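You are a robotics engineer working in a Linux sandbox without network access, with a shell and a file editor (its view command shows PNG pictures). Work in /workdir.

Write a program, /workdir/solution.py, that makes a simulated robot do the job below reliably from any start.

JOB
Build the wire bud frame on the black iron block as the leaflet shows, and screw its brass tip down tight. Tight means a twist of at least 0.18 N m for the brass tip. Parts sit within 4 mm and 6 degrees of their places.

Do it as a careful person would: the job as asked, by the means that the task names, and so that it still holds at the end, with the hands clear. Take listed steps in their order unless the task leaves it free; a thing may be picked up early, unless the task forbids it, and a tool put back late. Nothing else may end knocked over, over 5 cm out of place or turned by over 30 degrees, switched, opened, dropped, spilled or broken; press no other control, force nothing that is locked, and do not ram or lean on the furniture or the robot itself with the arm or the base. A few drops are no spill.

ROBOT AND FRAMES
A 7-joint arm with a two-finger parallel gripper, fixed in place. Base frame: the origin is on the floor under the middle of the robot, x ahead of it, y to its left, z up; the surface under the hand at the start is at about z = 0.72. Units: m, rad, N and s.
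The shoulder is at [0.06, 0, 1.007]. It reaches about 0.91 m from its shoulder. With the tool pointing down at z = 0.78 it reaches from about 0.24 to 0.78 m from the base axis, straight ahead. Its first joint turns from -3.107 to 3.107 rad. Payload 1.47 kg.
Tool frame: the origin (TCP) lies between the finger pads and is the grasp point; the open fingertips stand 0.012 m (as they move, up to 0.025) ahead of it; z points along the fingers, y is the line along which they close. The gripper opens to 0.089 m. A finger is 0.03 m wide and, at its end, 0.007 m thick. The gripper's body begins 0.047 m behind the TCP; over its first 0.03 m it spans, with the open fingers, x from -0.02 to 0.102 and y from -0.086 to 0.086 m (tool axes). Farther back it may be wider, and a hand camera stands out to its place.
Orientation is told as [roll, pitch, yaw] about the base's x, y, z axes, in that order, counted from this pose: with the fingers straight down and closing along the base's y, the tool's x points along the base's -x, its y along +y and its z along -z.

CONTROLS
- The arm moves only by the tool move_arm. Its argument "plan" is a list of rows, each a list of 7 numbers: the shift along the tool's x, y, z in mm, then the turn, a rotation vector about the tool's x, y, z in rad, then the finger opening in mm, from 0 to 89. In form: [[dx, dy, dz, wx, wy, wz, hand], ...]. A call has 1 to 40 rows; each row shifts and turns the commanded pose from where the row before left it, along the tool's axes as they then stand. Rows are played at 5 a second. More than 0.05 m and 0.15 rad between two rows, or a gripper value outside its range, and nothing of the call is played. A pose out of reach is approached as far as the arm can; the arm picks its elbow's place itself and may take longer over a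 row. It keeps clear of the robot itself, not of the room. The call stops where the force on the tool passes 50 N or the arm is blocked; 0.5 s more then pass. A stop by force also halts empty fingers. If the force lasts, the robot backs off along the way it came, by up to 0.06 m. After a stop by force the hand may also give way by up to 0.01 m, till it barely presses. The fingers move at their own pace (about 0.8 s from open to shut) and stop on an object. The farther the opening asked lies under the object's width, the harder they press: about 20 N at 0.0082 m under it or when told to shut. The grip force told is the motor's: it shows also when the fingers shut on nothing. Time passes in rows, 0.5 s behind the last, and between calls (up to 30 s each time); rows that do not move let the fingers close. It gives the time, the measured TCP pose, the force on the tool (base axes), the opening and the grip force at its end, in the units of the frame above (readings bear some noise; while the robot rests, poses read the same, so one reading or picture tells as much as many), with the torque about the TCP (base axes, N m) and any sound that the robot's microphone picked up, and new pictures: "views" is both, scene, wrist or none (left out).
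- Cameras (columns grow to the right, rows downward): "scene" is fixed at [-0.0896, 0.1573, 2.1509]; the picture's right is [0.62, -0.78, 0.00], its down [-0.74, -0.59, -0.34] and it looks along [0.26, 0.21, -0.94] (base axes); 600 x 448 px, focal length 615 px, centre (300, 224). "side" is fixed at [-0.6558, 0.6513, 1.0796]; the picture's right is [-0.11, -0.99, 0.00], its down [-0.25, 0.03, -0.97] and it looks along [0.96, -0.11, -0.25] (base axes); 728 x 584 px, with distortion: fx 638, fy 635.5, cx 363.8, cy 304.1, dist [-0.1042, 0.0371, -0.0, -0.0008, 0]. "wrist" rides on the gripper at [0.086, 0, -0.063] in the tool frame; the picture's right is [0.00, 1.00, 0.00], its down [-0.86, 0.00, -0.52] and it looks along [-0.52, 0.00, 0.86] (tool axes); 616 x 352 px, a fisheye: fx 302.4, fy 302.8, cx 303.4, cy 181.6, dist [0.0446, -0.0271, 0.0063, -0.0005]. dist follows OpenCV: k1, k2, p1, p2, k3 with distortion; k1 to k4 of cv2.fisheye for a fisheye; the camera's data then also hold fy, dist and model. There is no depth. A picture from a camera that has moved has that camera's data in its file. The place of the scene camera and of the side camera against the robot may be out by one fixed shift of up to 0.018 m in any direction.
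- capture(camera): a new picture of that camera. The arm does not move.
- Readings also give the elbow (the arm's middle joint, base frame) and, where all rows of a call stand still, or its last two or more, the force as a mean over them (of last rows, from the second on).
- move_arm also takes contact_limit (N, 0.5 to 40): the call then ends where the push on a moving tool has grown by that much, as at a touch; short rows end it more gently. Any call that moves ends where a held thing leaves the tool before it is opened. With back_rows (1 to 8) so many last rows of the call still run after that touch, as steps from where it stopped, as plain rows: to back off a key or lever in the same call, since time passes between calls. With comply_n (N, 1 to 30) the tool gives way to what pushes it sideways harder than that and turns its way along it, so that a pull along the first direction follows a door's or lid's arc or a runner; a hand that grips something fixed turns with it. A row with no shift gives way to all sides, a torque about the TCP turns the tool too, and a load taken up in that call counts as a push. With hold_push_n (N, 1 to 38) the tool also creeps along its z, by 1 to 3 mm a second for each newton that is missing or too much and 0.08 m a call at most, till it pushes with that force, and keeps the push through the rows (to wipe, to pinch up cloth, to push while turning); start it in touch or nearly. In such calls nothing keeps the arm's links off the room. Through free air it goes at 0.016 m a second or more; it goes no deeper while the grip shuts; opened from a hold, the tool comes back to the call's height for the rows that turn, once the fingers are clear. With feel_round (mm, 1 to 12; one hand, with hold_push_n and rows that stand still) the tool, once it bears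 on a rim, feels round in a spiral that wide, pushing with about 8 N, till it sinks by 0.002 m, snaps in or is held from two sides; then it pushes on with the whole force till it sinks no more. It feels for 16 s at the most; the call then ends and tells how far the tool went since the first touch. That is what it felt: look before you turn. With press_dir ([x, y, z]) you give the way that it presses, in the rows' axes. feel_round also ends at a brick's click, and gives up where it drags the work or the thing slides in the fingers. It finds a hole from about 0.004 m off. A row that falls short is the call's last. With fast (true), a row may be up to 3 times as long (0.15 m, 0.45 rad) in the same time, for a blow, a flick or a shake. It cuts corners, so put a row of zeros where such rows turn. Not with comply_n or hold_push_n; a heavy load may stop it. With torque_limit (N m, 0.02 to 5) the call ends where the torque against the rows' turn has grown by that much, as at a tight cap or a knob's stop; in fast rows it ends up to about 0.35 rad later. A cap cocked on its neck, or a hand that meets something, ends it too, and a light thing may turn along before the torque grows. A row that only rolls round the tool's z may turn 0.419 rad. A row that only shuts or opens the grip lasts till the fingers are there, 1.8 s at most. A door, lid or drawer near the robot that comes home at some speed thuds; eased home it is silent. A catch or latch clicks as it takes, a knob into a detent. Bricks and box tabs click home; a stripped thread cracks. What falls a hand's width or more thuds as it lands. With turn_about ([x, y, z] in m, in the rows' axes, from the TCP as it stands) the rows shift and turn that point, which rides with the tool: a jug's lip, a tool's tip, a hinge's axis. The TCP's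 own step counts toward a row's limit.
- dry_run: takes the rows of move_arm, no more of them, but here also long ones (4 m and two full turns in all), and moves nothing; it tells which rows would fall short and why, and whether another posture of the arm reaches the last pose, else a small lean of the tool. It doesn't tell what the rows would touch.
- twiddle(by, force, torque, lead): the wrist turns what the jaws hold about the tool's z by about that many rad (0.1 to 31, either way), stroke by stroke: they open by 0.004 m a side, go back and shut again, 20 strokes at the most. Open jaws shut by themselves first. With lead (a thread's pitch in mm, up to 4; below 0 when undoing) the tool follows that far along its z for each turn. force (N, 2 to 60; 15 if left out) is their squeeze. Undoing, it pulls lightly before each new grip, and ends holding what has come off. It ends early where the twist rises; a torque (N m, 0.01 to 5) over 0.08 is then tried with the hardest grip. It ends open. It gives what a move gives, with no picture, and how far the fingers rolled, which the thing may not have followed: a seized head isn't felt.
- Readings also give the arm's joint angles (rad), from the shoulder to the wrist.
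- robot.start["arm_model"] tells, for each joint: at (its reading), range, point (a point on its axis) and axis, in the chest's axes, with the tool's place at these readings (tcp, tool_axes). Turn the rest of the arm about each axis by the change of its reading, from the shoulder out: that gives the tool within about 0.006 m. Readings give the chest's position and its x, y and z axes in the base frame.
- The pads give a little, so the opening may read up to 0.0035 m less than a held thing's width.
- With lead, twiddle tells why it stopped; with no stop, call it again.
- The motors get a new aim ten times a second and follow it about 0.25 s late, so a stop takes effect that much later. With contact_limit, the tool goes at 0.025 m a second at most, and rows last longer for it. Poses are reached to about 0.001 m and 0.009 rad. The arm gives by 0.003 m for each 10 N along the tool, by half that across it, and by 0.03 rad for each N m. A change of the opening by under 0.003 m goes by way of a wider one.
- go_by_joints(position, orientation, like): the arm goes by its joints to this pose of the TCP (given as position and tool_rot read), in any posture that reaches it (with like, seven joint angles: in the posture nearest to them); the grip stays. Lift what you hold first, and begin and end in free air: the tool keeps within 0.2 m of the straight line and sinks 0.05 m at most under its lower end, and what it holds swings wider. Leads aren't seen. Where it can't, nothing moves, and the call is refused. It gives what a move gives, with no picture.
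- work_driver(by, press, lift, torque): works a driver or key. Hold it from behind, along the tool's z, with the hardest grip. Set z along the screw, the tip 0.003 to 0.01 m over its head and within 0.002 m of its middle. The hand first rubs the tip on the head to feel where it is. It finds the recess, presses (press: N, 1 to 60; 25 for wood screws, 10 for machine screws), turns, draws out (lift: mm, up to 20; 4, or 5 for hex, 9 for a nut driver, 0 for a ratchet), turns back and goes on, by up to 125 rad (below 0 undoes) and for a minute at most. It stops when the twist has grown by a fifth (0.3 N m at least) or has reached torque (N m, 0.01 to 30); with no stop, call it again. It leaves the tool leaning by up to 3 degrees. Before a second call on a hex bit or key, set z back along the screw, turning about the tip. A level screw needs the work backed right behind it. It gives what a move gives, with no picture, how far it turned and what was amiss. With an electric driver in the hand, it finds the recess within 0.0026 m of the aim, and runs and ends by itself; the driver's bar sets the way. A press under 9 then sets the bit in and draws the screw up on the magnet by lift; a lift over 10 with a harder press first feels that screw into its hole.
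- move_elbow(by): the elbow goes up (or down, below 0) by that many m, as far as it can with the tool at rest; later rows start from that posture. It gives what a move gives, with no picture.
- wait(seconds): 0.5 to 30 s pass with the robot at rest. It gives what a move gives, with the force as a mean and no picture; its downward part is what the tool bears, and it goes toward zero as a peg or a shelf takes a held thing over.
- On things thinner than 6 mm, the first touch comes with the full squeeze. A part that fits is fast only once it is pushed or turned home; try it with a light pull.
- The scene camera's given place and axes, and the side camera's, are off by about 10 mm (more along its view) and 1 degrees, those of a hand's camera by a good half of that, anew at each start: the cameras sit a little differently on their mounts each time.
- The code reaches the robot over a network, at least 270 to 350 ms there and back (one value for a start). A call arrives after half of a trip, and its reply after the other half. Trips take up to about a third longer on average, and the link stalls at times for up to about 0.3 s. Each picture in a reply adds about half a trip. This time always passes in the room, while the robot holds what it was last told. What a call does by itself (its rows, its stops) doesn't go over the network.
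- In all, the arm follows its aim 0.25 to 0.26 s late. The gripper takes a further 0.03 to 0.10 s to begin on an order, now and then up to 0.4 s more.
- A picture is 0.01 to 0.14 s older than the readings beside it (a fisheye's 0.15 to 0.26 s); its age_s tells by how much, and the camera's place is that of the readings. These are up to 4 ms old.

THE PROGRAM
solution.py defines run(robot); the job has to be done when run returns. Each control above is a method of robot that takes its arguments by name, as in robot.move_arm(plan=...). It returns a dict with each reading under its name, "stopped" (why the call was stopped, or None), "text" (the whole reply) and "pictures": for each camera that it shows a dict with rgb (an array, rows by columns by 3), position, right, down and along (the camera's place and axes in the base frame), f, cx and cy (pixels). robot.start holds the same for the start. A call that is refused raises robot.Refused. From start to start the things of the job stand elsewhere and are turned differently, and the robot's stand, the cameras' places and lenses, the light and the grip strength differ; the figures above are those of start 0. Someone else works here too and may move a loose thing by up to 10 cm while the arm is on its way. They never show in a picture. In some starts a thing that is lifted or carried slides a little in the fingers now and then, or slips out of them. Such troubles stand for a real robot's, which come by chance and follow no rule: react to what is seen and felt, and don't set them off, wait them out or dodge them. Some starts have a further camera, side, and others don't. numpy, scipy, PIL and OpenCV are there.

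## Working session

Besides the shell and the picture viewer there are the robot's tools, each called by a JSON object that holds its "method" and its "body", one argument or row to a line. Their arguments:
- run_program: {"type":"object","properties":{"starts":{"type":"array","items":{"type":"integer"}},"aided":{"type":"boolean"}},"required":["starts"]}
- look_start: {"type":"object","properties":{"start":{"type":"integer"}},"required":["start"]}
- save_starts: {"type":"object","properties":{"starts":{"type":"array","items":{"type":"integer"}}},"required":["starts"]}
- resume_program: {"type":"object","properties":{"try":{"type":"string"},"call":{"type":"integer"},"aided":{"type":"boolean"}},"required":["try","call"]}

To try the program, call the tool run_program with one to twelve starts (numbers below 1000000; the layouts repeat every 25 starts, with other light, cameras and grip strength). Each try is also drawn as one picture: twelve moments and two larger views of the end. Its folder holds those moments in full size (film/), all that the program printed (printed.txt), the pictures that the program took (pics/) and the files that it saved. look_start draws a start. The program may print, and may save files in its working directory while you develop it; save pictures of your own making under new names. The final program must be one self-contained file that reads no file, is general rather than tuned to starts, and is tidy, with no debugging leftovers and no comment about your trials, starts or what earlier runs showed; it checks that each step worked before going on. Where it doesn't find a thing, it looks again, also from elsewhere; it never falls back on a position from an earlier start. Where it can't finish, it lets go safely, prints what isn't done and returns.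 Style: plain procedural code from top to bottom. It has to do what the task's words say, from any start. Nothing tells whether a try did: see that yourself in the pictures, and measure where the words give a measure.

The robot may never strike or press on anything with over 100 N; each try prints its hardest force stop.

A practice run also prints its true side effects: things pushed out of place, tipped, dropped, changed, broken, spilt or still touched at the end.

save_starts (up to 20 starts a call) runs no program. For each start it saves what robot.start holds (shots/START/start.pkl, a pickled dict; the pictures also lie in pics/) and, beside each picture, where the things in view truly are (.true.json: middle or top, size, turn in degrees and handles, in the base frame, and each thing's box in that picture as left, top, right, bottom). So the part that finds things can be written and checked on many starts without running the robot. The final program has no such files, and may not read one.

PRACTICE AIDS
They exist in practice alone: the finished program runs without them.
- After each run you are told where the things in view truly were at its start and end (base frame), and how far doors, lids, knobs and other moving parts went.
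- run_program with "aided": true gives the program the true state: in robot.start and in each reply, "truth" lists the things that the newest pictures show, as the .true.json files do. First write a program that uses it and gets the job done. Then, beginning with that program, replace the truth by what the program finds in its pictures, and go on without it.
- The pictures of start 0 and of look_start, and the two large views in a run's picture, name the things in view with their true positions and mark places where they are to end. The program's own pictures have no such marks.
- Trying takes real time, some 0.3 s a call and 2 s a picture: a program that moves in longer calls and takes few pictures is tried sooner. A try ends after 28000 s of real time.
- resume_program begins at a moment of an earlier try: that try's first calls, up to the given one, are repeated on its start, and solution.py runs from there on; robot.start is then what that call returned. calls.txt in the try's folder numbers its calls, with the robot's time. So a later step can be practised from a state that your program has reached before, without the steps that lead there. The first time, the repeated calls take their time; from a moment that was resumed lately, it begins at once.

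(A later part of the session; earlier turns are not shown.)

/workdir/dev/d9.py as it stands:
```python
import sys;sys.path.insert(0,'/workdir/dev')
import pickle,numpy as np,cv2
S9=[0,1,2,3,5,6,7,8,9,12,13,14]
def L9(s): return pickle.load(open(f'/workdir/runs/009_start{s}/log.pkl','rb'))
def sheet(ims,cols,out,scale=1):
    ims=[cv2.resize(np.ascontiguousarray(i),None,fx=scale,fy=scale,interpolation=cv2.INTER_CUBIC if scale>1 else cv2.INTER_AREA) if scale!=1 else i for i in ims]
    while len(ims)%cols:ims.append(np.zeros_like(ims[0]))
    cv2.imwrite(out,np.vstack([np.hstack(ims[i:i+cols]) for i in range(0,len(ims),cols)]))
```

```bash
cd /workdir && cat src/j_grip.py src/i_room.py
```

```text
# ---------------------------------------------------------------- finding a part

def fit_on_level(pictures, part, pose, tilt, height):
    """The best fit of a round part that rests on level ground, with its axis so tilted and its middle so high."""
    axes = axes_about(np.cos(tilt) * UP + np.sin(tilt) * unit(level(pose[1][:, 2])))
    under = pose[0] + circle((part.radius - 0.002) * np.cos(tilt), 0.0, 72)
    centre = at_height(pose[0], ground(under).max() + height)
    return fit_part(pictures, part, (centre, axes), [0.002, 0.002, 0.0003], [0.0, 0.0, 0.06 * tilt],
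                    (centre, np.eye(3)), rounds=8)


def refit(pictures, part, pose):
    """Refines the pose of a part; a round one counts as resting on level ground if that fits about as well."""
    if part is RIB:
        return fit_resting(pictures, RIB, pose, [0.001] * 3, [0.015, 0.015, 0.05])[1]
    tilt = min(0.12, 0.003 / part.radius)
    free = fit_resting(pictures, part, pose, [0.002] * 3, [tilt, tilt, 0.0])
    rests = TIP_ON_ITS_SIDE if part is TIP and free[1][1][2, 2] < 0.5 else [(0.0, part.half)]
    flat = best_of(fit_on_level(pictures, part, free[1], *rest) for rest in rests)
    note('refit', part.name, free[0], flat[0], 'tilt', np.degrees(angle_between(free[1][1][:, 2], UP)), (free[1][0] - flat[1][0]) * 1000)
    return flat[1] if flat[0] > 0.95 * free[0] else free[1]


def two_views(target, part, distance=0.33):
    """Takes two pictures of a place from well apart, along lines of sight that little stands in."""
    yaws = span(2.4, 0.4)
    poses = [viewpoint(target, distance, bearing(target) + yaw, 0.5, clear_height()) for yaw in yaws]
    sights = np.array([unit(place + axes @ CAMERA_AT - target) for place, axes in poses])
    offsets = obstacles(part) - target
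    along = offsets @ sights.T
    aside = np.sqrt(np.abs((offsets ** 2).sum(1, keepdims=True) - along ** 2))
    costs = 0.1 * ((aside < 0.03) & (along > 0.03)).sum(0) + 0.2 * np.abs(yaws)
    pairs = costs[:, None] + costs + 10 * (0.85 - np.arccos((sights @ sights.T).clip(-1, 1))).clip(0)
    pair = sorted(np.unravel_index(pairs.argmin(), pairs.shape), key=lambda index: -np.trace(S.pose[1].T @ poses[index][1]))
    return [look_from(poses[index]) for index in pair]


def confirm(part, place, half):
    """Looks closely for a part near a place, and notes its pose. Gives the pictures, or None if it is not there."""
    S.tag = 'stereo'
    pictures = two_views(place, part)
    score, pose = spot_round_part(pictures, part, place, half)
    note('stereo', part.name, score, place * 1000, pose and pose[0] * 1000, pose and pose[1][:, 2])
    if score < part.match:
        return None
    S.poses[part.name] = refit(pictures, part, pose)
    return pictures


def on_frame(part):
    """Looks for a part on the frame, and notes its pose. Gives the pictures, or None if it is not there."""
    seat = S.block + part.seat * UP
    S.tag = 'check'
    pictures = [look_from(viewpoint(seat, 0.26, bearing(seat) + yaw, 0.55, S.block[2] + 0.30)) for yaw in (0.9, -0.9)]
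    tilt = 0.02 if part is SMALL_HOOP else min(0.06, 0.004 / part.radius)
    score, pose = fit_part(pictures, part, (seat, np.eye(3)), [0.002, 0.002, 0.004], [tilt, tilt, 0.0])
    if score < 0.95 * part.match:
        askew = best_of(fit_part(pictures, part, (seat + 0.015 * UP, axes_about(unit(UP + 0.25 * aside))), [0.005] * 3,
                                 [0.1, 0.1, 0.0]) for aside in circle(1.0, 0.0, 6)[1:])
        if askew[0] > max(part.match, score + 0.05):
            score, pose = askew
    note('onframe', part.name, score, (pose[0] - seat) * 1000, np.degrees(angle_between(pose[1][:, 2], UP)))
    if score < (0.68 if part is BAND else 0.83) * part.match:
        return None
    S.poses[part.name] = pose
    return pictures


def find_part(part):
    """Looks for a part where it was last seen, then all along the table, and notes its pose. Gives the pictures."""
    rise()
    S.opening = 10.0
    last = S.poses.pop(part.name, (None,))[0]
    places, pictures = [(on_table(outward, leftward), yaw) for outward, leftward, yaw in TABLE_SWEEP], None
    if last is not None:
        if np.linalg.norm(level(last - S.block)) < BLOCK_RADIUS:
            pictures = on_frame(part)
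        last = at_height(last, table_height() + 0.02)
        pictures = pictures or confirm(part, last, part.radius + 0.11)
        places = [(last, 0.0)] + sorted(places, key=lambda place: np.linalg.norm(place[0] - last))
    for place, yaw in places * 2:
        if pictures:
            return pictures
        S.tag = 'search'
        picture = look_from(viewpoint(place, 0.38, bearing(place) + yaw, 0.45, clear_height()))
        score, pose = spot_round_part([picture], part, place, 0.33)
        note('search', part.name, score, pose and pose[0] * 1000)
        if score > 0.9 * part.match:
            pictures = confirm(part, pose[0], part.radius + 0.05)
    raise Unfinished(f"the {part.name} was not found")


# ---------------------------------------------------------------- choosing a grip

def pinched(part):
    """Whether a part is too wide to span, and is taken by its rim."""
    return part is BAND or part is LARGE_HOOP


def open_for(width):
    return min(89.0, width + (14.0 if width == RIB_WIDTH else 22.0))


def can_stand(lean):
    """Whether the hand clears the table when it stands up a part that it holds with this lean."""
    return -0.55 < lean < 1.25


def grip_choices(part, centre, axis):
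    """Ways to take a round part: the point between the pads, square tool axes, a lean from these, and its cost."""
    first = unit(np.cross(axis, UP if axis[2] < 0.999 else heading(table_yaw())))
    for angle in np.arange(36) * np.pi / 18:
        closing = turn(axis * angle) @ first
        square = np.stack([np.cross(closing, -axis), closing, -axis], 1)
        if not pinched(part):
            for lean in span(3.1, 0.1):
                off = abs(lean - (0.5 if part is SMALL_HOOP else 0.0))
                yield centre, square, lean, 5 * off + (off > 0.05) * (6 if part is TIP else 1) + 8 * (not can_stand(lean))
            continue
        for side in (-1, 1):
            for outward in (0.0,) if part is BAND else (0.0, 0.1):
                awkward = 8 * (0.1 - outward) + side * closing @ heading(bearing(centre))
                for lean in span(0.6, 0.2):
                    yield (centre + side * part.radius * closing, square @ turn([side * outward, 0, 0]), lean,
                           1 + awkward + 6 * abs(lean))


def end_choices(centre, axis):
    """Ways to take the tip by its base and its point, where there is no room beside it, like grip_choices."""
    way = unit(axis[2] * axis - UP)
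    for closing, lean in product((axis, -axis), span(1.0, 0.1)):
        yield centre + np.mean(TIP.side) * way, np.stack([np.cross(closing, way), closing, way], 1), lean, 25 + 3 * abs(lean)


def lowest_gap(places, axes, width):
    """For each tool pose, the least room under the fingertips while they shut from open to this width."""
    tips = box_points(hand_boxes(np.array([width, (width + open_for(width)) / 2, open_for(width)])))[:, 0]
    tips = placed(places, axes, tips.reshape(-1, 3))
    return (tips[..., 2] - ground(tips, 0.003)).min(1)


def cost_of_hold(lines, places, axes, width):
    """For each tool pose, the cost of pads that cover little of the line of points that they are to bear on."""
    local = (lines - places[:, None]) @ axes
    within = np.minimum(fingertip(width) - local[..., 2], 0.013 - np.abs(local[..., 0]))
    hold = (within / 0.005).clip(0, 1).mean(1)
    return 12 * (1 - hold) ** 2 + BLOCKED * (hold < 0.15) + 20 * np.abs(local[..., 0].mean(1))


def best_grip(part, choices, width, others):
    """The cost and the tool pose of the best of some grips on a part, with the hand clear of the other points."""
    choices = [(*choice, shift) for choice in choices for shift in span(0.015, 0.005)
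               if (choice[1] @ [np.sin(choice[2]), 0, np.cos(choice[2])])[2] < -0.45]
    if not choices:
        return np.inf, None
    points, squares, leans, costs, shifts = (np.array(column) for column in zip(*choices))
    axes = squares @ turn(leans[:, None] * [0, 1, 0])
    corners = points - part.reach * squares[..., 2] + shifts[:, None] * squares[..., 0]
    places = corners + np.where(leans < 0, -0.015, 0.015)[:, None] * axes[..., 0] - fingertip(width) * axes[..., 2]
    lines = points[:, None] - np.linspace(*part.side, 5)[:, None] * squares[:, None, :, 2]
    under = lowest_gap(places, axes, width)
    clear, touching = (places + (room - under).clip(0)[:, None] * UP for room in (2.5 * MM, 0.3 * MM))
    holds = np.array([cost_of_hold(lines, clear, axes, width), cost_of_hold(lines, touching, axes, width) + 2])
    places = np.where(holds.argmin(0)[:, None], touching, clear)
    costs += holds.min(0) + BLOCKED * (stretch(places, axes) > 0.647)
    for place, tool in S.missed:
        costs += 12 * (np.linalg.norm(places - place, axis=1) < 0.015) * (np.abs(axes[..., 1] @ tool[:, 1]) > 0.97)
    cost, best = cheapest(costs, lambda some: hindrance(places[some], axes[some], open_for(width), others))
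    note('plan', part.name, width, 'cost', cost, costs[best], 'gap', lowest_gap(places[best:best + 1], axes[best:best + 1], width) * 1000, 'lean', leans[best], np.linalg.norm(lean_and_roll(places[best], axes[best])[0]), 'roll', lean_and_roll(places[best], axes[best])[1])
    return cost, (places[best], axes[best])


def best_way(part, ways, others):
    """Like best_grip, for several sets of choices that each have their width; opens for the best."""
    cost, grip, S.width = min(((*best_grip(part, choices, width, others), width) for choices, width in ways),
                              key=lambda plan: plan[0])
    S.opening = open_for(S.width)
    return cost, grip


def plan_grip(part):
    """The cost and the tool pose of the best grip on a round part."""
    centre, axes = S.poses[part.name]
    ways = [(grip_choices(part, centre, axes[:, 2]), part.width)]
    if part is TIP:
        ways.append((end_choices(centre, axes[:, 2]), TIP_LENGTH))
    return best_way(part, ways, obstacles(part))


# ---------------------------------------------------------------- picking a part up

def hover(pose, height):
    """Goes to a height over a pose, from above unless the tool is nearly there, and takes a picture."""
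    place, axes = within_reach(pose[0] + height * UP, pose[1], 0.645)
    if np.linalg.norm(level(place - S.pose[0])) > 0.03 or np.linalg.norm(turn_of(S.pose[1].T @ axes)) > 0.3:
        rise()
        play(arc(S.pose, within_reach(at_height(place, max(place[2], clear_height() + 0.02)), pose[1])))
        elbow_up()
    play(carry(np.zeros(3), [place], pose[1], limit=0.645))
    elbow_up()
    play([], 3, views="wrist")
    return wrist_picture()


def approach(part, pictures, plan):
    """Comes down over a part, looking on the way. Gives the tool pose of the grip, or None if there is none."""
    cost, grip = plan()
    for height in (0.13, 0.05, 0.05, 0.05):
        if cost >= BLOCKED:
            return None
        S.tag = 'hover'
        pictures = pictures + [hover(grip, height)]
        centre, axes = S.poses[part.name] = refit(pictures, part, S.poses[part.name])
        newest = match(pictures[-1:], part, centre[None], axes[None])[0]
        note('hover', part.name, newest, centre * 1000, axes[:, 2])
        if newest < 0.55 * part.match:
            return None
        before, (cost, grip) = grip, plan()
        if height < 0.1 and np.linalg.norm(turn_of(before[1].T @ grip[1])) < 0.2 and cost < BLOCKED:
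            return grip
    if cost >= BLOCKED:
        return None
    hover(grip, 0.05)
    return grip


def close_on(grip, squeeze=12.0):
    """Goes down to a grip, feeling for the ground where that is near, and shuts the fingers. True if they hold."""
    place, axes = grip
    shallow = lowest_gap(place[None], axes[None], S.width)[0] < 2 * MM
    push = dict(hold_push_n=2.0) if shallow else {}
    S.tag = 'reach'
    play(carry(np.zeros(3), [place + 0.035 * UP], axes, limit=0.645))
    play(carry(np.zeros(3), [place + 0.002 * shallow * UP], axes, limit=0.648), contact_limit=4.0)
    if shallow and np.linalg.norm(reading()[0] - place) < 0.005:
        fingers(S.opening, 5, **push)
        note('touch', (reading()[0] - place) * 1000, np.array(S.reply['wrist_force']))
    if np.linalg.norm(reading()[0] - place) < 0.005:
        S.tag = 'shut'
        fingers(max(0.0, S.width - squeeze), 4, views="wrist", **push)
        note('shut', gap(), np.array(S.reply['wrist_force']), (reading()[0] - place) * 1000)
        if abs(gap() - S.width) < 3.5:
            S.missed = []
            return True
        fingers(open_for(S.width))
    note('MISSED', (reading()[0] - place) * 1000, S.reply['stopped'])
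    S.missed.append(grip)
    return False


def pick(part):
    """Finds a round part and grips it; gives its pose in the tool's axes."""
    for _ in range(8):
        grip = approach(part, find_part(part), lambda: plan_grip(part))
        if grip and close_on(grip):
            centre, axes = S.poses.pop(part.name)
            middle, axis = in_tool(centre), reading()[1].T @ axes[:, 2]
            if not pinched(part) and S.width == part.width:
                middle[1], axis[1] = 0.0, 0.0
            return middle, axes_about(unit(axis))
    raise Unfinished(f"the {part.name} could not be gripped")


# ---------------------------------------------------------------- holding a part

class Lost(Exception):
    """The part has left the fingers."""


def check_grip():
    if abs(gap() - S.width) > 3.5:
        raise Lost


def pinch_point(part, held):
    """The point of a held ring that lies between the pads."""
    return min(placed(*held, circle(part.radius, max(part.wires), 360)),
               key=lambda point: np.linalg.norm(point - [0.0, 0.0, 0.015]))


def see_held(part, held):
    """Checks that the part is still in the fingers, and measures in the newest picture how it sits there now."""
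    check_grip()
    if part is TIP:
        return held
    place, axes = reading()
    pivot, shifts, tilts, swings = np.array([0.0, 0.0, 0.015]), [0.003, 0.0003, 0.003], [0.005, 0.07, 0.0], []
    if pinched(part):
        pivot, shifts, tilts = pinch_point(part, held), [0.004, 0.001, 0.003], [0.06, 0.04, 0.0]
        swings = [(np.sign(held[0][1]) * angle, 0, 0) for angle in np.arange(0.2, 1.5, 0.2)]
    elif part is SMALL_HOOP:
        tilts, swings = [0.0] * 3, [(0, angle, 0) for angle in span(0.9, 0.15)]

    def fit(swing):
        centre, turned = swung(held, pivot, swing)
        return fit_part([picture], part, (place + axes @ centre, axes @ turned), shifts, tilts,
                        (place + axes @ pivot, axes))

    picture = wrist_picture()
    fits = [fit(np.zeros(3))]
    if fits[0][0] < 0.8 * part.match:
        fits += [(score - 0.06, pose) for score, pose in map(fit, swings)]
    score, (centre, turned) = best_of(fits)
    note('held', part.name, score, fits[0][0], 'moved', (in_tool(centre) - held[0]) * 1000, np.degrees(np.cross(held[1][:, 2], axes.T @ turned[:, 2])), gap())
    return (in_tool(centre), axes.T @ turned) if score > 0.3 else held


def levelled(held, yaw):
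    """Tool axes that hold a part's axis upright, with the fingers closing along yaw."""
    axis = held[1][:, 2]
    closing = unit(np.array([0.0, 1.0, 0.0]) - axis[1] * axis)
    return turn(UP * yaw) @ np.stack([closing, np.cross(axis, closing), axis])


def lift(part, held, toward):
    """Lifts the held part and carries it toward a place, short of the frame. Gives how it then sits in the fingers."""
    middle, start = held[0], where(held[0])
    away = level((start if np.linalg.norm(level(toward - S.block)) < 0.1 else toward) - S.block)
    stop = at_height(S.block + unit(away) * min(np.linalg.norm(away), 0.21), clear_height() + 0.007)
    S.tag = 'carry'
    poses = line(S.pose, holding(middle, start + 0.03 * UP, S.pose[1], 0.645), 0.01)
    poses += carry(middle, [at_height(start, stop[2])], S.pose[1], poses[-1], 0.645)
    poses += arc(poses[-1], holding(middle, stop, S.pose[1]))
    play(poses, still=3, views="wrist")
    return see_held(part, held)


def bring(part, held, place, axes):
    """Carries the lifted part over everything and lowers it to a place. Gives how it then sits in the fingers."""
    S.tag = 'bring'
    poses = arc(S.pose, holding(held[0], at_height(place, max(place[2], clear_height() + 0.007)), axes))
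    play(poses + carry(held[0], [place], axes, poses[-1], 0.645), still=3, views="wrist")
    return see_held(part, held)


def let_go(part, held):
    """Opens the fingers, draws them up and away, and notes where the part was left."""
    S.tag = 'release'
    S.poses[part.name] = where(held[0]), reading()[1] @ held[1]
    fingers(min(89.0, S.width + 12), 3)
    move(S.pose[0] + 0.03 * unit(UP - S.pose[1][:, 2]), step=0.015)
    rise()


# ---------------------------------------------------------------- what is in the way

def table_yaw():
    return (S.boards[1][1] + S.boards[-1][1]) / 2


def on_table(outward, leftward):
    """The point of the table that lies so far from the block, away from the robot and to the left."""
    return at_height(S.block + outward * heading(table_yaw()) + leftward * heading(table_yaw() + np.pi / 2),
                     table_height())


def ground(points, margin=0.0):
    """The height of the table, the boards, the block or the leaflet within margin of each point."""
    heights = BLOCK_HEIGHT * (np.linalg.norm((points - S.block)[..., :2], axis=-1) < BLOCK_RADIUS + margin)
    for side, (centre, yaw) in S.boards.items():
        outward, inward = (points - centre) @ heading(yaw), (points - centre) @ heading(yaw - side * np.pi / 2)
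        boxes = ([((0, 0), BOARD_HALF, BOARD_HEIGHT)] + [(*rail, RAIL_HEIGHT) for rail in RAILS[side]]
                 + [(holder, HOLDER_HALF, HOLDER_HEIGHT) for holder in HOLDERS])
        for middle, half, height in boxes:
            beyond = np.maximum(np.abs(outward - middle[0]) - half[0], np.abs(inward - middle[1]) - half[1])
            heights = np.maximum(heights, height * (beyond < margin))
    edge, yaw = S.leaflet
    behind, aside = (points - edge) @ heading(yaw) + margin, (points - edge) @ heading(yaw + np.pi / 2)
    under = (np.abs(aside) < LEAFLET_HALF + margin) & (behind < LEAFLET_DEPTH + 2 * margin)
    return table_height() + np.maximum(heights, under * np.minimum(behind * LEAFLET_SLOPE, LEAFLET_HEIGHT))


def standing(stand):
    """The pose of a rib that stands upright in a slot or a holder."""
    axes = turn(UP * stand.yaw)
    return stand.foot - axes @ RIB_FOOT, axes


def obstacles(but, stands=None):
    """Points on the rod, on the standing ribs and on all parts but one."""
    rod = S.block + np.linspace(0, ROD_HEIGHT, 30)[:, None, None] * UP + circle(0.004, 0.0, 3)
    ribs = [placed(*standing(stand), RIB.points) for stand in (S.slots + S.holders if stands is None else stands)
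            if stand.filled]
    parts = [placed(*S.poses[part.name], part.points) for part in PARTS if part is not but and part.name in S.poses]
    return np.vstack([*rod, *ribs, *parts])


def fingertip(opening):
    """How far the fingers' ends stand ahead of the TCP; they swing on links 55 mm long."""
    return (55 * np.sqrt(1 - ((opening - 18) / 110) ** 2) - 30.5) * MM


def hand_boxes(openings):
    """For each opening, boxes round one half of the hand: four on the finger, knuckle, body, camera, wrist."""
    side, end = openings / 2, fingertip(openings) / MM
    boxes = [(-15, side, end - 17, 15, side + 7, end), (-15, side, end - 42, 15, side + 13, end - 17),
             (-15, side, end - 58, 15, side + 20, end - 42), (-15, side, -47, 15, side + 34, end - 58),
             (-13, 0, -90, 13, np.maximum(52, side + 42), -47), (-22, 0, -90, 22, 40, -47),
             (22, 0, -100, 110, 20, -54), (-45, 0, -290, 45, 50, -90)]
    return np.stack([np.stack(np.broadcast_arrays(side, *box)[1:], -1) for box in boxes], 1) * MM


def box_points(boxes):
    """Points on each of the hand's boxes and on its mirror image."""
    parts = np.stack(np.meshgrid(np.linspace(0, 1, 5), (0, 1), (0, 1)), -1).reshape(-1, 3)
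    points = boxes[..., None, :3] * (1 - parts) + boxes[..., None, 3:] * parts
    return np.concatenate([points, points * [1, -1, 1]], -2)


def crowding(room, wanted):
    """The cost of having less room than is wanted; from BLOCKED on there is none."""
    return 3 * (1 - room / wanted).clip(0, 1) ** 2 + (room < 0) * (BLOCKED - 2000 * room)


def cost_of_points(points, places, axes, openings):
    """For each tool pose, the cost of the hand's and the forearm's nearness to some points."""
    local = (points - places[:, None]) @ axes
    local[..., 1] = np.abs(local[..., 1])
    costs = np.zeros(len(places))
    for box, wanted in zip(hand_boxes(openings).swapaxes(0, 1), HAND_ROOM):
        beyond = np.maximum(box[:, None, :3] - local, local - box[:, None, 3:])
        room = np.maximum(np.maximum(beyond[..., 0], beyond[..., 1]), beyond[..., 2]).min(1)
        costs += crowding(room - 1.5 * MM, wanted)
    return costs + crowding(cKDTree(points).query(forearm(places, axes))[0].min(1) - FOREARM_RADIUS, 0.02)


def cost_of_ground(places, axes, openings):
    """For each tool pose, the cost of the hand's and the forearm's nearness to the ground."""
    costs = np.zeros(len(places))
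    for box, wanted in zip(box_points(hand_boxes(openings)).swapaxes(0, 1), HAND_ROOM):
        points = placed(places, axes, box)
        room = [(points[..., 2] - ground(points, margin)).min(1) for margin in (0.2 * wanted, wanted)]
        costs += crowding(np.minimum(room[0], room[1].clip(0.3 * wanted)), wanted)
    arm = forearm(places, axes)
    return costs + crowding((arm[..., 2] - ground(arm, 0.04)).min(1) - FOREARM_RADIUS, 0.02)


def forearm(places, axes):
    """Points along the forearm for each tool pose, with the elbow up."""
    arm = places - SHOULDER
    across = unit(arm - axes[..., 2] * (arm * axes[..., 2]).sum(-1, keepdims=True))
    wrist = arm - 0.247 * axes[..., 2] - 0.076 * across
    reach = np.linalg.norm(wrist, axis=-1, keepdims=True)
    rise = np.arccos(np.clip((reach ** 2 + 0.351 ** 2 - 0.298 ** 2) / (2 * 0.351 * reach), -1, 1))
    upward = unit(UP - wrist * wrist[:, 2:] / reach ** 2)
    toward_elbow = np.sin(rise) * upward - np.cos(rise) * wrist / reach
    return SHOULDER + wrist[:, None] + np.linspace(0, 0.3, 7)[:, None] * toward_elbow[:, None]


def cost_of_posture(places, axes):
    """For each tool pose, the cost of a stretched arm, a twisted wrist and a long turn to get there."""
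    costs = crowding(0.647 - stretch(places, axes), 0.012)
    for index, pose in enumerate(zip(places, axes)):
        lean, roll = lean_and_roll(*pose)
        inward = lean @ heading(bearing(pose[0]) + np.pi / 2)
        costs[index] += (0.3 * abs(roll) + 5 * max(0.0, abs(roll) - 2.4) + 30 * max(0.0, inward - 0.5)
                         + 0.5 * np.linalg.norm(turn_of(S.pose[1].T @ pose[1])))
    return costs


def hindrance(places, axes, opening, points, heights=(0.03, 0.07, 0.14)):
    """For each tool pose, the cost of coming down to it from these heights, past the ground and the points."""
    points = points[np.linalg.norm(level(places.mean(0)) - points * [1, 1, 0], axis=1) < 0.5]
    stages = [(places, axes)]
    for height in heights:
        stages.append(map(np.array, zip(*(within_reach(*pose, 0.645) for pose in zip(places + height * UP, axes)))))
    openings = np.broadcast_to(opening, len(places))
    costs = [cost_of_ground(*stage, openings) + cost_of_points(points, *stage, openings) for stage in map(tuple, stages)]
    return np.max(costs, 0) + cost_of_posture(places, axes)


def cheapest(costs, further):
    """The lowest total cost among some choices, and its index; further gives the rest of the cost for some indices."""
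    best, order = (np.inf, 0), np.argsort(costs)
    for batch in np.split(order, np.arange(60, len(order), 60))[:25]:
        if costs[batch[0]] >= best[0]:
            break
        totals = costs[batch] + further(batch)
        best = min(best, (totals.min(), batch[totals.argmin()]))
    return best
```

```bash
cd /workdir && cat src/k_steps.py src/g_ribspot.py src/h_survey.py
```

```text
# ---------------------------------------------------------------- putting a part down to take it anew

def plan_setting(part, held, places, attitudes, heights=(0.03, 0.07, 0.14)):
    """The cheapest way to hold a part at one of the places with one of the tool's axes: cost, place and axes."""
    spots, axes = (np.array(column) for column in zip(*((place, axes) for place in places for axes in attitudes)))
    others = obstacles(part)
    crowded = [crowding(np.linalg.norm((others - place)[:, :2], axis=1).min() - part.radius, 0.03)
               + 20 * ramp(stretch(place + 0.01 * UP, TOOL_DOWN), 0.62, 0.66) + 5 * np.linalg.norm(place - S.pose[0])
               if len(places) > 1 else 0.0 for place in places]
    pointing = (axes @ held[1][:, 2] * heading(bearing(S.block))).sum(1)
    costs = np.repeat(crowded, len(attitudes)) + 3 * (1 + pointing)
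    cost, best = cheapest(costs, lambda some: hindrance(spots[some] - axes[some] @ held[0], axes[some],
                                                        min(89.0, S.width + 12), others, heights))
    note('setting', part.name, cost, spots[best] * 1000, 'roll', lean_and_roll(spots[best], axes[best])[1])
    return cost, spots[best], axes[best]


def all_round(axes, count=24):
    return [turn(UP * 2 * np.pi * step / count) @ axes for step in range(count)]


def put_back_ring(ring, held):
    """Lays a ring on its own place on the board. One that hangs askew is set down on its low edge and hinged flat."""
    pivot, way = np.array([0.0, 0.0, 0.015]), np.array([0.0, 1.0, 0.0])
    if pinched(ring):
        pivot, way = pinch_point(ring, held), np.array([1.0, 0.0, 0.0])
    droop = np.arctan2(np.cross(UP, held[1][:, 2]) @ way, -held[1][2, 2])
    flat = swung(held, pivot, way * droop)
    _, home, axes = plan_setting(ring, flat, [at_home(ring)[0]], all_round(levelled(flat, table_yaw()), 4))
    low = max(placed(*held, ring.points), key=lambda point: point[2])
    hinge = home + axes @ turn(way * droop) @ (low - held[0])
    slope = np.clip(droop, -0.7, 0.7)
    first = axes @ turn(way * (droop - slope))
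    bring(ring, held, hinge + first @ (held[0] - low) + 0.02 * UP, first)
    S.tag = 'hinge'
    touch_down(0.04)
    note('hinge', droop, (where(low) - hinge) * 1000)
    start = where(pivot)
    steps = []
    for share in np.linspace(0, 1, 10):
        grip, _ = swung((start, axes), hinge, axes @ way * slope * share)
        tool = axes @ turn(way * (droop - slope) * (1 - share))
        steps.append((grip - tool @ pivot + 0.001 * UP, tool))
    play(steps, contact_limit=15.0)
    note('hinged', S.reply['stopped'], (where(flat[0]) - home) * 1000)
    let_go(ring, flat)


def put_down(part, held):
    """Puts the cup or the tip on a free part of a board: standing if the grip allows, else on its side."""
    lean = np.arctan2(held[1][0, 2], -held[1][2, 2])
    if S.width != part.width:
        attitude, height = upright(0.0), part.radius
    elif can_stand(lean):
        attitude, height = levelled(held, 0.0), part.half
    else:
        attitude, height = upright(0.0) @ turn([0, lean - np.sign(lean) * np.pi / 2, 0]), part.radius
    _, spot, axes = plan_setting(part, held, [on_board(*spot) + height * UP for spot in FREE_SPOTS], all_round(attitude))
    held = bring(part, held, spot + 0.015 * UP, axes)
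    S.tag = 'putdown'
    move(S.pose[0] - (where(held[0])[2] - spot[2] + 0.006) * UP, contact_limit=2.0)
    note('putdown', lean, (where(held[0]) - spot) * 1000)
    let_go(part, held)


# ---------------------------------------------------------------- band, hoops, cup and tip

def seat_of(part):
    return S.block + part.seat * UP


def seated(part):
    """Looks at the frame and tells whether a part sits in its place."""
    if not on_frame(part):
        return False
    centre, axes = S.poses[part.name]
    miss = centre - seat_of(part)
    return (np.linalg.norm(level(miss)) < 0.0045 and abs(miss[2]) < 0.006
            and abs(axes[2, 2]) > np.cos(0.07 + 0.001 / part.radius))


def lined_up(ring, held):
    """The middle of a held ring. Pads that pinch its rim squarely turn it until that lies on their closing line."""
    middle, axis = held[0], held[1][:, 2]
    if not pinched(ring) or abs(axis[0]) > 0.15:
        return middle
    inward = np.sign(middle[1]) * unit(np.array([0.0, 1.0, 0.0]) - axis[1] * axis)
    return pinch_point(ring, held) * [0, 0, 1] + ring.pinch_radius * inward - max(ring.wires) * axis


def lower_ring(ring, held, yaw):
    """Lowers a ring over the frame onto its prongs, centres it there and lets it go. False if it does not go down."""
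    seat = seat_of(ring)
    for _ in range(3):
        top, middle = S.pose[0][2], lined_up(ring, held)
        S.tag = 'lower'
        play(carry(middle, [at_height(seat, where(middle)[2]), seat + 0.07 * UP], levelled(held, yaw)), still=2)
        aim(middle, seat)
        move(S.pose[0] + (seat[2] - 0.001 - where(middle)[2]) * UP, contact_limit=2.5, views="wrist")
        note('lowered', ring.name, (where(middle) - seat) * 1000, S.reply['stopped'] is not None, gap(), (middle - held[0]) * 1000)
        check_grip()
        if where(middle)[2] < seat[2] + 0.012:
            aim(middle, seat)
            note('centred', (where(middle) - seat) * 1000, np.array(S.reply['wrist_force']))
            let_go(ring, held)
            return True
        play(carry(np.zeros(3), [at_height(S.pose[0], top)], S.pose[1]), still=3, views="wrist")
        held = see_held(ring, held)
    return False


def touch_stud(part, held, offset):
    """Lowers a part onto the stud, aiming so far off its axis. Gives how high over its seat the part stops."""
    seat = seat_of(part)
    S.tag = 'stud'
    aim(held[0], seat + offset)
    miss = where(held[0]) - seat
    move(S.pose[0] + (seat[2] - 0.004 - where(held[0])[2]) * UP, step=0.002, contact_limit=3.0)
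    note('stud', part.name, offset[:2] * 1000, miss[:2] * 1000, where(held[0])[2] * 1000, gap())
    check_grip()
    return where(held[0])[2] - seat[2]


def feel_tip(held, yaw):
    """Sets the tip's rim on the stud's end, to learn whether it has slid in the fingers. Gives how it is held."""
    sag = touch_stud(TIP, held, 0.005 * heading(yaw)) - (ROD_HEIGHT + TIP.half - TIP.seat)
    move(S.pose[0] + 0.003 * UP, still=2, views="wrist")
    place, axes = reading()
    middle = held[0] + [0.0, 0.0, sag]
    if sag > 1.5 * MM:
        score, pose = fit_part([wrist_picture()], TIP, (where(middle), np.eye(3)), [0.002, 0.0, 0.0], [0.0] * 3,
                               (place, axes), rounds=4)
        middle = in_tool(pose[0]) if score > 0.4 else middle
    note('feel', sag * 1000, (middle - held[0]) * 1000)
    return middle, held[1]


def onto_stud(part, held, yaw):
    """Feels for the stud with the cup or the tip; the tip's thread is started. Gives how it then is held, or None."""
    rim = S.block + (ROD_HEIGHT + part.half) * UP
    play(carry(held[0], [rim + 0.012 * UP], levelled(held, yaw), limit=0.64), still=2)
    if part is TIP:
        held = feel_tip(held, yaw)
    for attempt, (across, along) in enumerate(STUD_PROBES):
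        height = touch_stud(part, held, (across * heading(yaw) + along * heading(yaw + np.pi / 2)) * MM)
        if height < (0.007 if part is CUP else 0.009) and (part is CUP or start_thread()):
            return held
        move(S.pose[0] + 0.004 * UP, still=2, views="wrist")
        if attempt % 4 == 3:
            held = see_held(part, held)
            play(carry(held[0], [rim + 0.008 * UP], levelled(held, yaw), limit=0.64), still=2)
    return None


def start_thread():
    """Turns the tip on the stud by most of a turn, under a light push. True if it then resists a pull."""
    S.tag = 'start'
    stroke = 0.14 * np.arange(1, 33)[:, None] * UP
    play([swung(S.pose, S.block, -step) for step in stroke], hold_push_n=4.0)
    S.pose = low = reading()
    check_grip()
    caught = not move(low[0] + 0.009 * UP, step=MM, contact_limit=4.0)
    note('start', low[0] * 1000, caught, (reading()[0] - low[0]) * 1000)
    if caught:
        move(low[0] + 0.5 * MM * UP)
    else:
        play([swung(S.pose, S.block, step) for step in stroke], still=2)
    return caught


def screw_down():
    """Takes the started tip squarely and turns it until it is tight."""
    fingers(TIP.width + 14)
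    play(arc(S.pose, (at_height(S.block, S.pose[0][2]), upright(bearing(S.block)))), still=2)
    aim(np.zeros(3), S.block)
    for _ in range(4):
        S.tag = 'screw'
        S.reply = S.robot.twiddle(by=20.0, force=15.0, torque=TWIST, lead=THREAD_PITCH)
        S.pose, S.opening = reading(), gap()
        note('twiddle', S.reply['text'].splitlines()[-3:], S.pose[0] * 1000)
        if "rose to the torque" in S.reply["text"]:
            return
        if "on nothing" in S.reply["text"]:
            break
    raise Unfinished("the brass tip does not tighten")


def fit_on_frame(part, held):
    """Sets the lifted part in its place. False, with the part still held, if that cannot be done with this grip."""
    if angle_between(held[1][:, 2], -UP) > (0.05 if part is TIP else 0.85):
        return False
    seat = seat_of(part)
    yaws = [bearing(seat) - np.pi / 2 + 2.2] if part is TIP else S.yaw + (np.arange(8) + 0.5) * np.pi / 4
    cost, _, axes = plan_setting(part, held, [seat + 0.008 * UP], [levelled(held, yaw) for yaw in yaws], (0.03,))
    if cost >= BLOCKED and part is not BAND and part is not TIP:
        return False
    yaw = angle_of(axes[:, 1])
    held = bring(part, held, S.block + (ROD_HEIGHT + 0.012 + max(part.half, 0.016 * (part in RINGS))) * UP, axes)
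    if part in RINGS:
        return angle_between(held[1][:, 2], -UP) < 0.95 and lower_ring(part, held, yaw)
    held = onto_stud(part, held, yaw)
    if held is None:
        return False
    if part is TIP:
        screw_down()
    let_go(part, held)
    return True


def set_part(part):
    """Takes a ring, the cup or the tip to its place on the frame, trying anew where it is lost or badly held."""
    for _ in range(12):
        held = pick(part)
        try:
            held = lift(part, held, S.block)
            if not fit_on_frame(part, held):
                rise()
                (put_back_ring if part in RINGS else put_down)(part, held)
            elif part is CUP or seated(part):
                S.poses[part.name] = seat_of(part), np.eye(3)
                return
            elif part is TIP:
                break
        except Lost:
            note('LOST', part.name, S.reply['text'].splitlines()[-1][:60], S.reply['position'])
            let_go(part, held)
    raise Unfinished(f"the {part.name} is not in its place")


# ---------------------------------------------------------------- seeing a fallen rib

def mark_wires(picture, place):
    """Adds to a picture, for eight directions, how much each pixel stands out as an unknown wire near a place."""
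    tone = picture["tone"]
    scale = max(2.5, 1.0 + 0.65 * RIB.wire / pixel_size(picture, place[None]))
    pixels = np.stack(np.meshgrid(np.arange(tone.shape[1]), np.arange(tone.shape[0])), -1)
    unknown = np.ones(tone.shape[:2], np.uint8)
    for pixel in project(picture, obstacles(RIB)).round().astype(int):
        cv2.circle(unknown, tuple(pixel.tolist()), 3, 0, -1)
    sharp, wide = [], []
    for along in heading(np.arange(8) * np.pi / 8)[:, :2]:
        left, right = (look_up(picture, pixels + way * scale * along[::-1] * [-1, 1], "tone") for way in (-1, 1))
        ridge = {"ridge": np.nan_to_num(np.tanh(np.sqrt(((tone - left) * (tone - right)).sum(-1).clip(0)) / 1.5))}
        wire = np.nan_to_num(np.mean([look_up(ridge, pixels + step * along, "ridge") for step in range(-3, 4)], 0))
        sharp.append((wire - cv2.GaussianBlur(wire, (0, 0), 1.6 * scale)) * unknown)
        spread = cv2.GaussianBlur(cv2.dilate(sharp[-1], np.ones((3, 3))), (0, 0), 0.6 * scale)
        wide.append(spread - cv2.GaussianBlur(spread, (0, 0), 2.8 * scale))
    picture.update(sharp=np.vstack(sharp), wide=np.vstack(wide), any=cv2.dilate(np.max(sharp, 0), np.ones((2, 2))))


def rib_match(pictures, centres, axes, layer="sharp"):
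    """How well a rib in each of these poses follows the wires in the pictures; what is seen end-on counts for less."""
    every = 1 if layer == "sharp" else 2
    points = placed(centres, axes, RIB.points[::every])
    directions = placed(0 * centres, axes, RIB.directions[::every])
    matches = []
    for picture in pictures:
        if layer not in picture:
            mark_wires(picture, centres.mean(0))
        pixels, sights = project(picture, points), unit(points - camera(picture)[0])
        steps = project(picture, points + MM * directions) - pixels
        rows = len(picture["tone"])
        inside = (pixels[..., 1] > 0) & (pixels[..., 1] < rows - 1)
        pixels[..., 1] += rows * (np.round(np.arctan2(steps[..., 1], steps[..., 0]) * 8 / np.pi) % 8)
        wires = np.nan_to_num(look_up(picture, pixels, layer)) * inside * np.sqrt(1 - (sights * directions).sum(-1) ** 2)
        facing = np.abs((axes[..., 1] * sights.mean(1)).sum(-1))
        matches.append(2.5 * wires.mean(1) * (0.3 + 2 * facing).clip(0, 1))
    return np.mean(matches, 0)


def wire_points(pictures, centre, half):
    """The points over the table near centre at which all pictures agree best on a wire."""
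    step = 2.5 * MM
    floor = patch(at_height(centre, table_height()), 0.0, span(half, step), span(half, step))
    cells = floor[:, :, None] + np.arange(0.0, 0.26, step)[:, None] * UP
    views = [np.nan_to_num(sample(picture, cells.reshape(len(cells), -1, 3), "any")) for picture in pictures]
    wires = np.sqrt(np.clip(views, 0, None)).mean(0).reshape(cells.shape[:3]) ** 2
    wires *= cells[..., 2] > ground(floor, -step)[..., None] - step
    wires *= (ground(floor) < table_height() + 0.04)[..., None] | (cells[..., 2] > ground(floor, step)[..., None] + step)
    peaks = np.argwhere(wires == ndimage.maximum_filter(wires, 3))
    return cells[tuple(peaks[np.argsort(-wires[tuple(peaks.T)])[:1500]].T)]


def frames_along(lines, asides):
    across = unit(np.cross(lines, asides))
    return np.stack([unit(lines), across, np.cross(unit(lines), across)], -1)


def rib_guesses(points, count=300000):
    """Many poses of a rib that pass through two of the points, those that pass near the most others first."""
    random = np.random.default_rng(0)
    pairs = cKDTree(points).query_pairs(0.17, output_type="ndarray")
    pairs = pairs[np.linalg.norm(points[pairs[:, 0]] - points[pairs[:, 1]], axis=1) > 0.08]
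    first, second = points[random.permuted(pairs[random.integers(len(pairs), size=count)], axis=1).T]
    own = RIB.points[np.argwhere(RIB.points[:, None, 2] < RIB.points[:, 2])]
    own = own[np.argsort(np.linalg.norm(own[:, 1] - own[:, 0], axis=1))]
    lengths = np.linalg.norm(second - first, axis=1) + random.normal(0, MM, count)
    low, high = own[np.searchsorted(np.linalg.norm(own[:, 1] - own[:, 0], axis=1), lengths)].swapaxes(0, 1)
    asides = np.where(random.random((count, 1)) < 0.5, UP, 0.0) * random.choice([-6, 6], (count, 1))
    axes = (frames_along(second - first, asides + random.normal(size=(count, 3)))
            @ frames_along(high - low, np.eye(3)[1]).swapaxes(1, 2))
    centres = first - (axes @ low[..., None])[..., 0]
    step, corner = 2.5 * MM, points.min(0) - 0.02
    empty = np.ones(((points.max(0) + 0.02 - corner) / step).astype(int), bool)
    empty[tuple(((points - corner) / step).round().astype(int).T)] = False
    nearness = np.exp(-(ndimage.distance_transform_edt(empty) / 2.2) ** 2)
    index = ((placed(centres, axes, RIB.points[::4]) - corner) / step + 0.5).astype(int).clip(0, np.array(empty.shape) - 1)
    order = np.argsort(-nearness[index[..., 0], index[..., 1], index[..., 2]].mean(1))
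    return centres[order], axes[order]


def rough_rib(pictures, pose):
    return best_pose(lambda *poses: rib_match(pictures, *poses, "wide"), pose, [0.005] * 3, [0.05, 0.05, 0.2], pose, 6)


def fit_rib(pictures, pose):
    return fit_part(pictures, RIB, pose, [0.002] * 3, [0.02, 0.02, 0.08])


def spot_rib(pictures, centre, half):
    """The match and the pose of a rib that lies or leans near centre, other than the standing ones."""
    for picture in pictures:
        mark_wires(picture, centre)
    centres, axes = (column[:15000] for column in rib_guesses(wire_points(pictures, centre, half)))
    guesses = []
    for index in np.argsort(-rib_match(pictures, centres, axes, "wide"))[:1000]:
        if len(guesses) < 20 and all(np.linalg.norm(centres[index] - other[0])
                                     + 0.02 * np.linalg.norm(axes[index] - other[1]) > 0.02 for other in guesses):
            guesses.append((centres[index], axes[index]))
    rough = sorted((rough_rib(pictures, pose) for pose in guesses), key=lambda fit: -fit[0])
    note('rough', np.array([fit[0] for fit in rough[:8]]) * 100)
    return best_of(fit_rib(pictures, pose) for _, pose in rough[:3])

# ---------------------------------------------------------------- finding the work

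def find_block():
    """Looks along the table until the block shows; its grey tells the camera's colour cast. Gives a picture of it."""
    start = bearing(S.pose[0])
    for attempt, way in enumerate((0.6 * start, 0.0, 0.6, -0.6, 1.2, -1.2, 0.3, -0.3, 0.9, -0.9)):
        target = at_height(SHOULDER + 0.56 * heading(way), 0.75)
        pose = viewpoint(target, 0.44, way, 0.5, 1.08)
        if attempt == 0:
            go_by_joints(*pose)
        picture = look_from(pose)
        score, block, yaw = spot_block(picture, target, 0.45)
        if score > 0.1:
            picture = look_from(viewpoint(block, 0.42, bearing(block), 0.35, 1.05))
            score, S.block, S.yaw = spot_block(picture, block, 0.15)
            if score > 0.15:
                grey = np.nanmedian(sample(picture, S.block + circle(0.05, 0.0, 90)[None])[0], 0)
                S.balance = grey.mean() / grey
                note('balance', score, S.balance)
                return wrist_picture()
    raise Unfinished("the iron block was not found")


def block_views(twist):
    """Poses all round the block, two of them leaning, from which the camera's mount can be told."""
    way = bearing(S.block)
    poses = []
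    for yaw, slant, lean in ((2.3, 0.3, 0), (1.1, 0.55, 0.4), (0, 0.1, 0), (-1.1, 0.55, -0.4), (-2.3, 0.3, 0)):
        place, axes = viewpoint(S.block, 0.36 + 0.1 * abs(lean), way + yaw + twist, slant, 1.02)
        swing = turn(heading(way) * lean)
        poses.append((S.block + swing @ (place - S.block), swing @ axes))
    return poses


def find_board(picture, side):
    """Finds one parts board roughly, and gives a picture taken from above it."""
    score, centre, yaw = spot_board(picture, side)
    if score < 0.3:
        centre, yaw = S.block + side * 0.28 * heading(bearing(S.block) + np.pi / 2), bearing(S.block)
    for distance in (0.38, 0.44, 0.40, 0.48, 0.38):
        picture = look_from(viewpoint(centre, distance, yaw, 0.3, 1.02))
        score, found, turned = spot_board(picture, side)
        if score > 0.5 and np.linalg.norm(found - centre) < 0.04:
            return picture
        if score > 0.2:
            centre, yaw = found, turned
    raise Unfinished("a parts board was not found")


def measure_board(side, picture=None):
    """Notes the place of a parts board and of its holders, from a picture of it or from new ones."""
    centre, yaw = spot_board(picture, side)[1:] if picture else S.boards[side]
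    for twist in (0.0, 0.2, -0.2, 0.5):
        picture = picture or look_from(viewpoint(centre, 0.38, yaw + twist, 0.3, clear_height()))
        found, turned, agreeing = fit_board(picture, *spot_board(picture, side)[1:])
        note('board', side, found * 1000, np.degrees(turned), agreeing)
        if agreeing >= 60:
            S.boards[side] = found, turned
            for holder in S.holders:
                if holder.side == side:
                    holder.foot, holder.yaw = on_board(side, *holder.spot), turned
            return
        picture = None
    raise Unfinished("a parts board could not be measured")


def survey():
    """Finds the block, the two boards and the leaflet, and how the hand's camera sits on its mount."""
    move(at_height(S.pose[0], max(S.pose[0][2], 1.13)))
    first = find_block()
    left = find_board(first, 1)
    pictures = [first, left] + [look_from(pose) for pose in block_views(0.0)]
    right = find_board(first, -1)
    pictures.append(right)
    for twist in (0.4, -0.4, None):
        count, scatter = fit_mount(pictures)
        note('mount', count, scatter, S.mount * 1000, S.block * 1000, np.degrees(S.yaw))
        if count >= 30 and scatter < 0.4:
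            break
        if twist is None:
            raise Unfinished("the block's slots could not be measured")
        pictures = [look_from(pose) for pose in block_views(twist)]
    ways = sorted(S.yaw + np.arange(8) * np.pi / 4, key=lambda way: wrap(way - bearing(S.block)))
    S.slots = [SimpleNamespace(foot=S.block + SLOT_MIDDLE * heading(way) - SLOT_DEPTH * UP, yaw=way, depth=SLOT_DEPTH,
                               filled=False) for pair in zip(ways[4:], ways[3::-1]) for way in pair]
    S.holders = [SimpleNamespace(side=side, spot=spot, depth=HOLDER_HEIGHT - BOARD_HEIGHT, filled=True)
                 for spot in HOLDERS for side in (1, -1)]
    measure_board(1, left)
    measure_board(-1, right)
    S.poses = {ring.name: at_home(ring) for ring in RINGS}
    score, S.leaflet = spot_leaflet(pictures)
    note('leaflet', score, S.leaflet[0] * 1000, np.degrees(S.leaflet[1]))
    if score < 0.3:
        S.leaflet = (on_table(0.115, 0.05), table_yaw())


def at_home(ring):
    height = BOARD_HEIGHT if ring is BAND else RAIL_HEIGHT
    return at_height(on_board(*ring.home), table_height() + height + ring.half), np.eye(3)


def on_board(side, outward, inward):
    """The point of a board that lies so far from its middle, away from the robot and toward the block."""
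    centre, yaw = S.boards[side]
    return centre + outward * heading(yaw) - side * inward * heading(yaw + np.pi / 2)
```

```bash
cd /workdir && ls runs 2>/dev/null | tail -5; ls; cat nt.sh dev/lib.py dev/ev.sh dev/dbg.py
```

```text
036_start229
036_start230
036_start231
036_start232
036_start233
__pycache__
dev
he4.npy
mk.sh
nt.sh
pics
rn.sh
runs
shots
solution.py
src
src_v1
src_v2
src_v3
src_v4
start0
tab.py
v
#!/bin/bash
cat /workdir/runs/$1/notes.txt | sed 's/array//g; s/  */ /g; s/stopped in row [0-9]*: the force on the tool changed.*got/TOUCH/; s/ None / /' | cut -c1-${2:-220}
import sys,time,glob,pickle;sys.path.insert(0,'/workdir/dev')
from d9 import *
for f in sorted(glob.glob('/workdir/src/*.py')):exec(compile(open(f).read(),f,'exec'))
np.set_printoptions(precision=2,suppress=True,linewidth=200)
def load(n,s): return pickle.load(open(f'/workdir/runs/{n:03d}_start{s}/log.pkl','rb'))
def rd(r): S.reply=r; return reading()
def tru(r,name,near=None):
    T=[t for t in (r.get('truth') or []) if t['name']==name]
    if near is not None:T.sort(key=lambda t:np.linalg.norm(np.array(t['centre'][:2])-near[:2]))
    return T[0] if T else None
def bgr(p): return np.ascontiguousarray(p['rgb'][...,::-1])
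def note(*a): pass
def pic(r): S.reply=r; return wrist_picture()
shape_parts(); S.balance=np.ones(3)
#!/bin/bash
cd /workdir; grep -E "LOST|MISSED|UNFIN|Traceback|Error|make room|drag|hinge " runs/$1_*/notes.txt | sed "s/runs.$1_start//; s/.notes.txt//" | cut -c1-${2:-150}

import pickle as _pk
class Rec:
    def __init__(s, robot):
        s.r = robot; s.start = robot.start; s.Refused = robot.Refused; s.log = []; s.notes = []
    def __getattr__(s, n):
        f = getattr(s.r, n)
        def g(**kw):
            r = f(**kw); d = dict(r); d['call'] = (n, kw); d['tag'] = getattr(S, 'tag', None)
            import sys
            fr = sys._getframe(1); st = []
            while fr and fr.f_code.co_name != 'run' and len(st) < 8:
                st.append(fr.f_code.co_name); fr = fr.f_back
            d['stack'] = st
            d['state'] = {k: _cp.deepcopy(v) for k, v in vars(S).items() if k not in ('robot', 'reply')}
            s.log.append(d); return r
        return g
import copy as _cp
def note(*a):
    S.robot.notes.append(f"[{len(S.robot.log)}|{S.reply['time_s']:.0f}] " + ' '.join(np.array2string(x, precision=2, suppress_small=True) if isinstance(x, np.ndarray) else f'{x:.3f}' if isinstance(x, float) else str(x) for x in a))
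_run = run
def run(robot):
    R = Rec(robot)
    try:
        _run(R)
    except Exception:
        import traceback; t = traceback.format_exc(); R.notes.append(t); print(t[-400:])
    _pk.dump(R.log, open('log.pkl', 'wb')); open('notes.txt', 'w').write('\n'.join(R.notes) + '\n')
```

```bash
cd /workdir && grep -n -A40 "LOST" runs/036_start230/notes.txt | sed 's/array//g; s/  */ /g' | cut -c1-200 | head -70; echo; grep -A30 LOST runs/036_start224/notes.txt | sed 's/array//g; s/  */ /g' | cut -c1-200 | head -40
```

```text
7:[16|64] LOST stopped in row 11: the held thing left the tool; t [0.6566, 0.1507, 1.119] []
8-[18|68] look [-6.5 -4.96 0. ] 0.314
9-[24|80] board 1 [666.83 311.29 728.76] 3.495 202
10-[25|85] board -1 [ 674.79 -277.23 728.76] 0.725 193
11-[26|89] search crown cup 0.907 [ 769.03 -118.84 741.3 ]
12-[28|99] stereo crown cup 0.926 [ 769.03 -118.84 741.3 ] [ 768.58 -119.23 740.22] [-0.06 -0.02 1. ]
13-[28|99] refit crown cup 0.926 0.919 tilt 3.741 [-0.09 -0.15 0.46]
14-[29|105] search brass tip 0.592 [ 591.25 -133.57 748.23]
15-[31|117] stereo brass tip 0.726 [ 591.25 -133.57 748.23] [ 590.59 -134.64 746.85] [ 0.06 -0.04 1. ]
16-[31|117] refit brass tip 0.726 0.721 tilt 4.467 [ 0.39 -0.47 0.1 ]
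17-[35|143] rough [20.6 19.87 19.85 19.75 19.43 19.36 19.34 19.3 ]
18-[35|143] ribsearch 0.200 [842.16 120.26 748.97] [-0.99 0.1 -0.03]
19-[39|175] rough [21.56 20.38 17.41 17.37 17.32 17.05 16.68 16.66]
20-[39|175] ribsearch 0.277 [662. 73.64 826.18] [-0.13 0.68 0.73]
21-[41|198] ribstereo 0.490 [660.69 77.74 829.57] [-0.05 0.74 0.67] [-0.16 -0.67 0.73]
22-[41|198] plan rib 31.000 cost 34.593 30.265 gap [41.09] lean -0.600 0.313 roll -1.460
23-[41|198] plan rib 3.000 cost 111.446 5.571 gap [78.04] lean 0.000 0.788 roll 0.112
24-[41|198] stand 3.123 [632.98 66.16 725.76] [False, False, False]
25-[41|198] plan rib 31.000 cost 34.593 30.265 gap [41.09] lean -0.600 0.313 roll -1.460
26-[41|198] plan rib 3.000 cost 111.446 5.571 gap [78.04] lean 0.000 0.788 roll 0.112
27-[44|218] hover rib 0.515 [660.61 77.66 829.57] [-0.16 -0.67 0.73]
28-[44|218] plan rib 31.000 cost 33.083 30.265 gap [41.13] lean -0.600 0.313 roll -1.461
29-[44|218] plan rib 3.000 cost 111.268 5.571 gap [78.] lean 0.000 0.790 roll 0.110
30-[46|227] hover rib 0.486 [660.63 77.67 829.46] [-0.16 -0.67 0.73]
31-[46|227] plan rib 31.000 cost 33.119 30.265 gap [40.85] lean -0.600 0.316 roll -1.463
32-[46|227] plan rib 3.000 cost 111.365 5.571 gap [77.94] lean 0.000 0.788 roll 0.107
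33-[49|236] shut 32.600 [-0.4 -0.9 1.5] [-0.87 -1.2 -1.48]
34-[50|241] heldrib 0.057 0.088 [-0.27 -0.51 -0.37] [-1.37 0.49 0.01] 32.600
35-[50|241] stand 3.145 [632.98 66.16 725.76] [False, False, False]
36-[51|245] heldrib 0.063 0.093 [-0.37 -0.36 -0.51] [-0.49 0.34 0.71] 32.600
37-[54|254] top 0.000 [ 89.94 -64.37 372. ]
38-[54|254] slide 1.500
39-[55|255] slide -1.159
40-[55|255] slide -1.159
41-[55|255] slide -1.159
42-[55|255] slide -1.159
43-[55|255] slide -1.159
44-[55|255] slide -1.159
45-[55|255] slide -1.159
46-[55|255] slide -1.159
47-[55|255] slide -1.159

[94|233] LOST stopped in row 11: the held thing left the tool; t [0.605, -0.3204, 1.1066] []
[96|237] look [-6.8 4.95 0. ] 0.022
[102|250] board 1 [617.81 219.88 728.8 ] 3.593 129
[103|255] board -1 [ 623.84 -403.66 728.8 ] -3.943 211
[104|259] search crown cup 0.924 [ 723.13 -221.59 735.82]
[106|268] stereo crown cup 0.911 [ 723.13 -221.59 735.82] [ 723.74 -221.39 736.76] [0.13 0.09 0.99]
[106|268] refit crown cup 0.911 0.856 tilt 9.124 [-0.74 -0.26 -2.3 ]
[108|276] search brass tip 0.338 [ 554.83 -415.76 739.5 ]
[109|281] search brass tip 0.542 [ 542.19 -343.63 726.44]
[111|292] stereo brass tip 0.684 [ 542.19 -343.63 726.44] [ 544.22 -351.77 747.38] [ 0.02 -0.02 1. ]
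[111|292] refit brass tip 0.684 0.682 tilt 1.553 [ 0.26 -0.05 0.54]
[115|310] rough [18.4 16.19 14.84 14.55 14.45 14.38 13.85 13.6 ]
[115|310] ribsearch 0.223 [ 582.32 -502.87 753.86] [ 0.06 1. -0.04]
[119|346] rough [15.33 14.38 14.1 13.52 11.97 11.94 11.74 11.67]
[119|346] ribsearch 0.178 [ 596.45 -355.59 851.48] [0.03 0.98 0.21]
[123|380] rough [15.07 14.43 14.11 13.49 13.15 12.91 12.53 12.35]
[123|380] ribsearch 0.168 [ 604.22 -499.31 756.27] [ 0.07 0.98 -0.2 ]
[127|418] rough [16.56 15.9 14.98 14.84 14.28 14.22 13.19 13.13]
[127|418] ribsearch 0.174 [ 899.4 -474.41 729.04] [ 0.22 -0.07 -0.97]
[131|455] rough [15.7 15.43 15.43 14.96 13.67 13.47 12.6 12.46]
[131|455] ribsearch 0.186 [838.5 -54.63 746.34] [-0.92 -0.11 0.38]
[135|493] rough [20.58 20.08 18.72 16.52 16.05 15.38 15.07 14.9 ]
[135|493] ribsearch 0.189 [756.2 121.78 723.66] [-0.9 0.03 -0.43]
[139|531] rough [17.11 17.03 16.39 15.73 15.36 14.94 14.05 13.91]
[139|531] ribsearch 0.221 [731.95 490.13 752.95] [ 0.22 0.97 -0.13]
[139|531] UNFINISHED a rib has fallen and was not found
```

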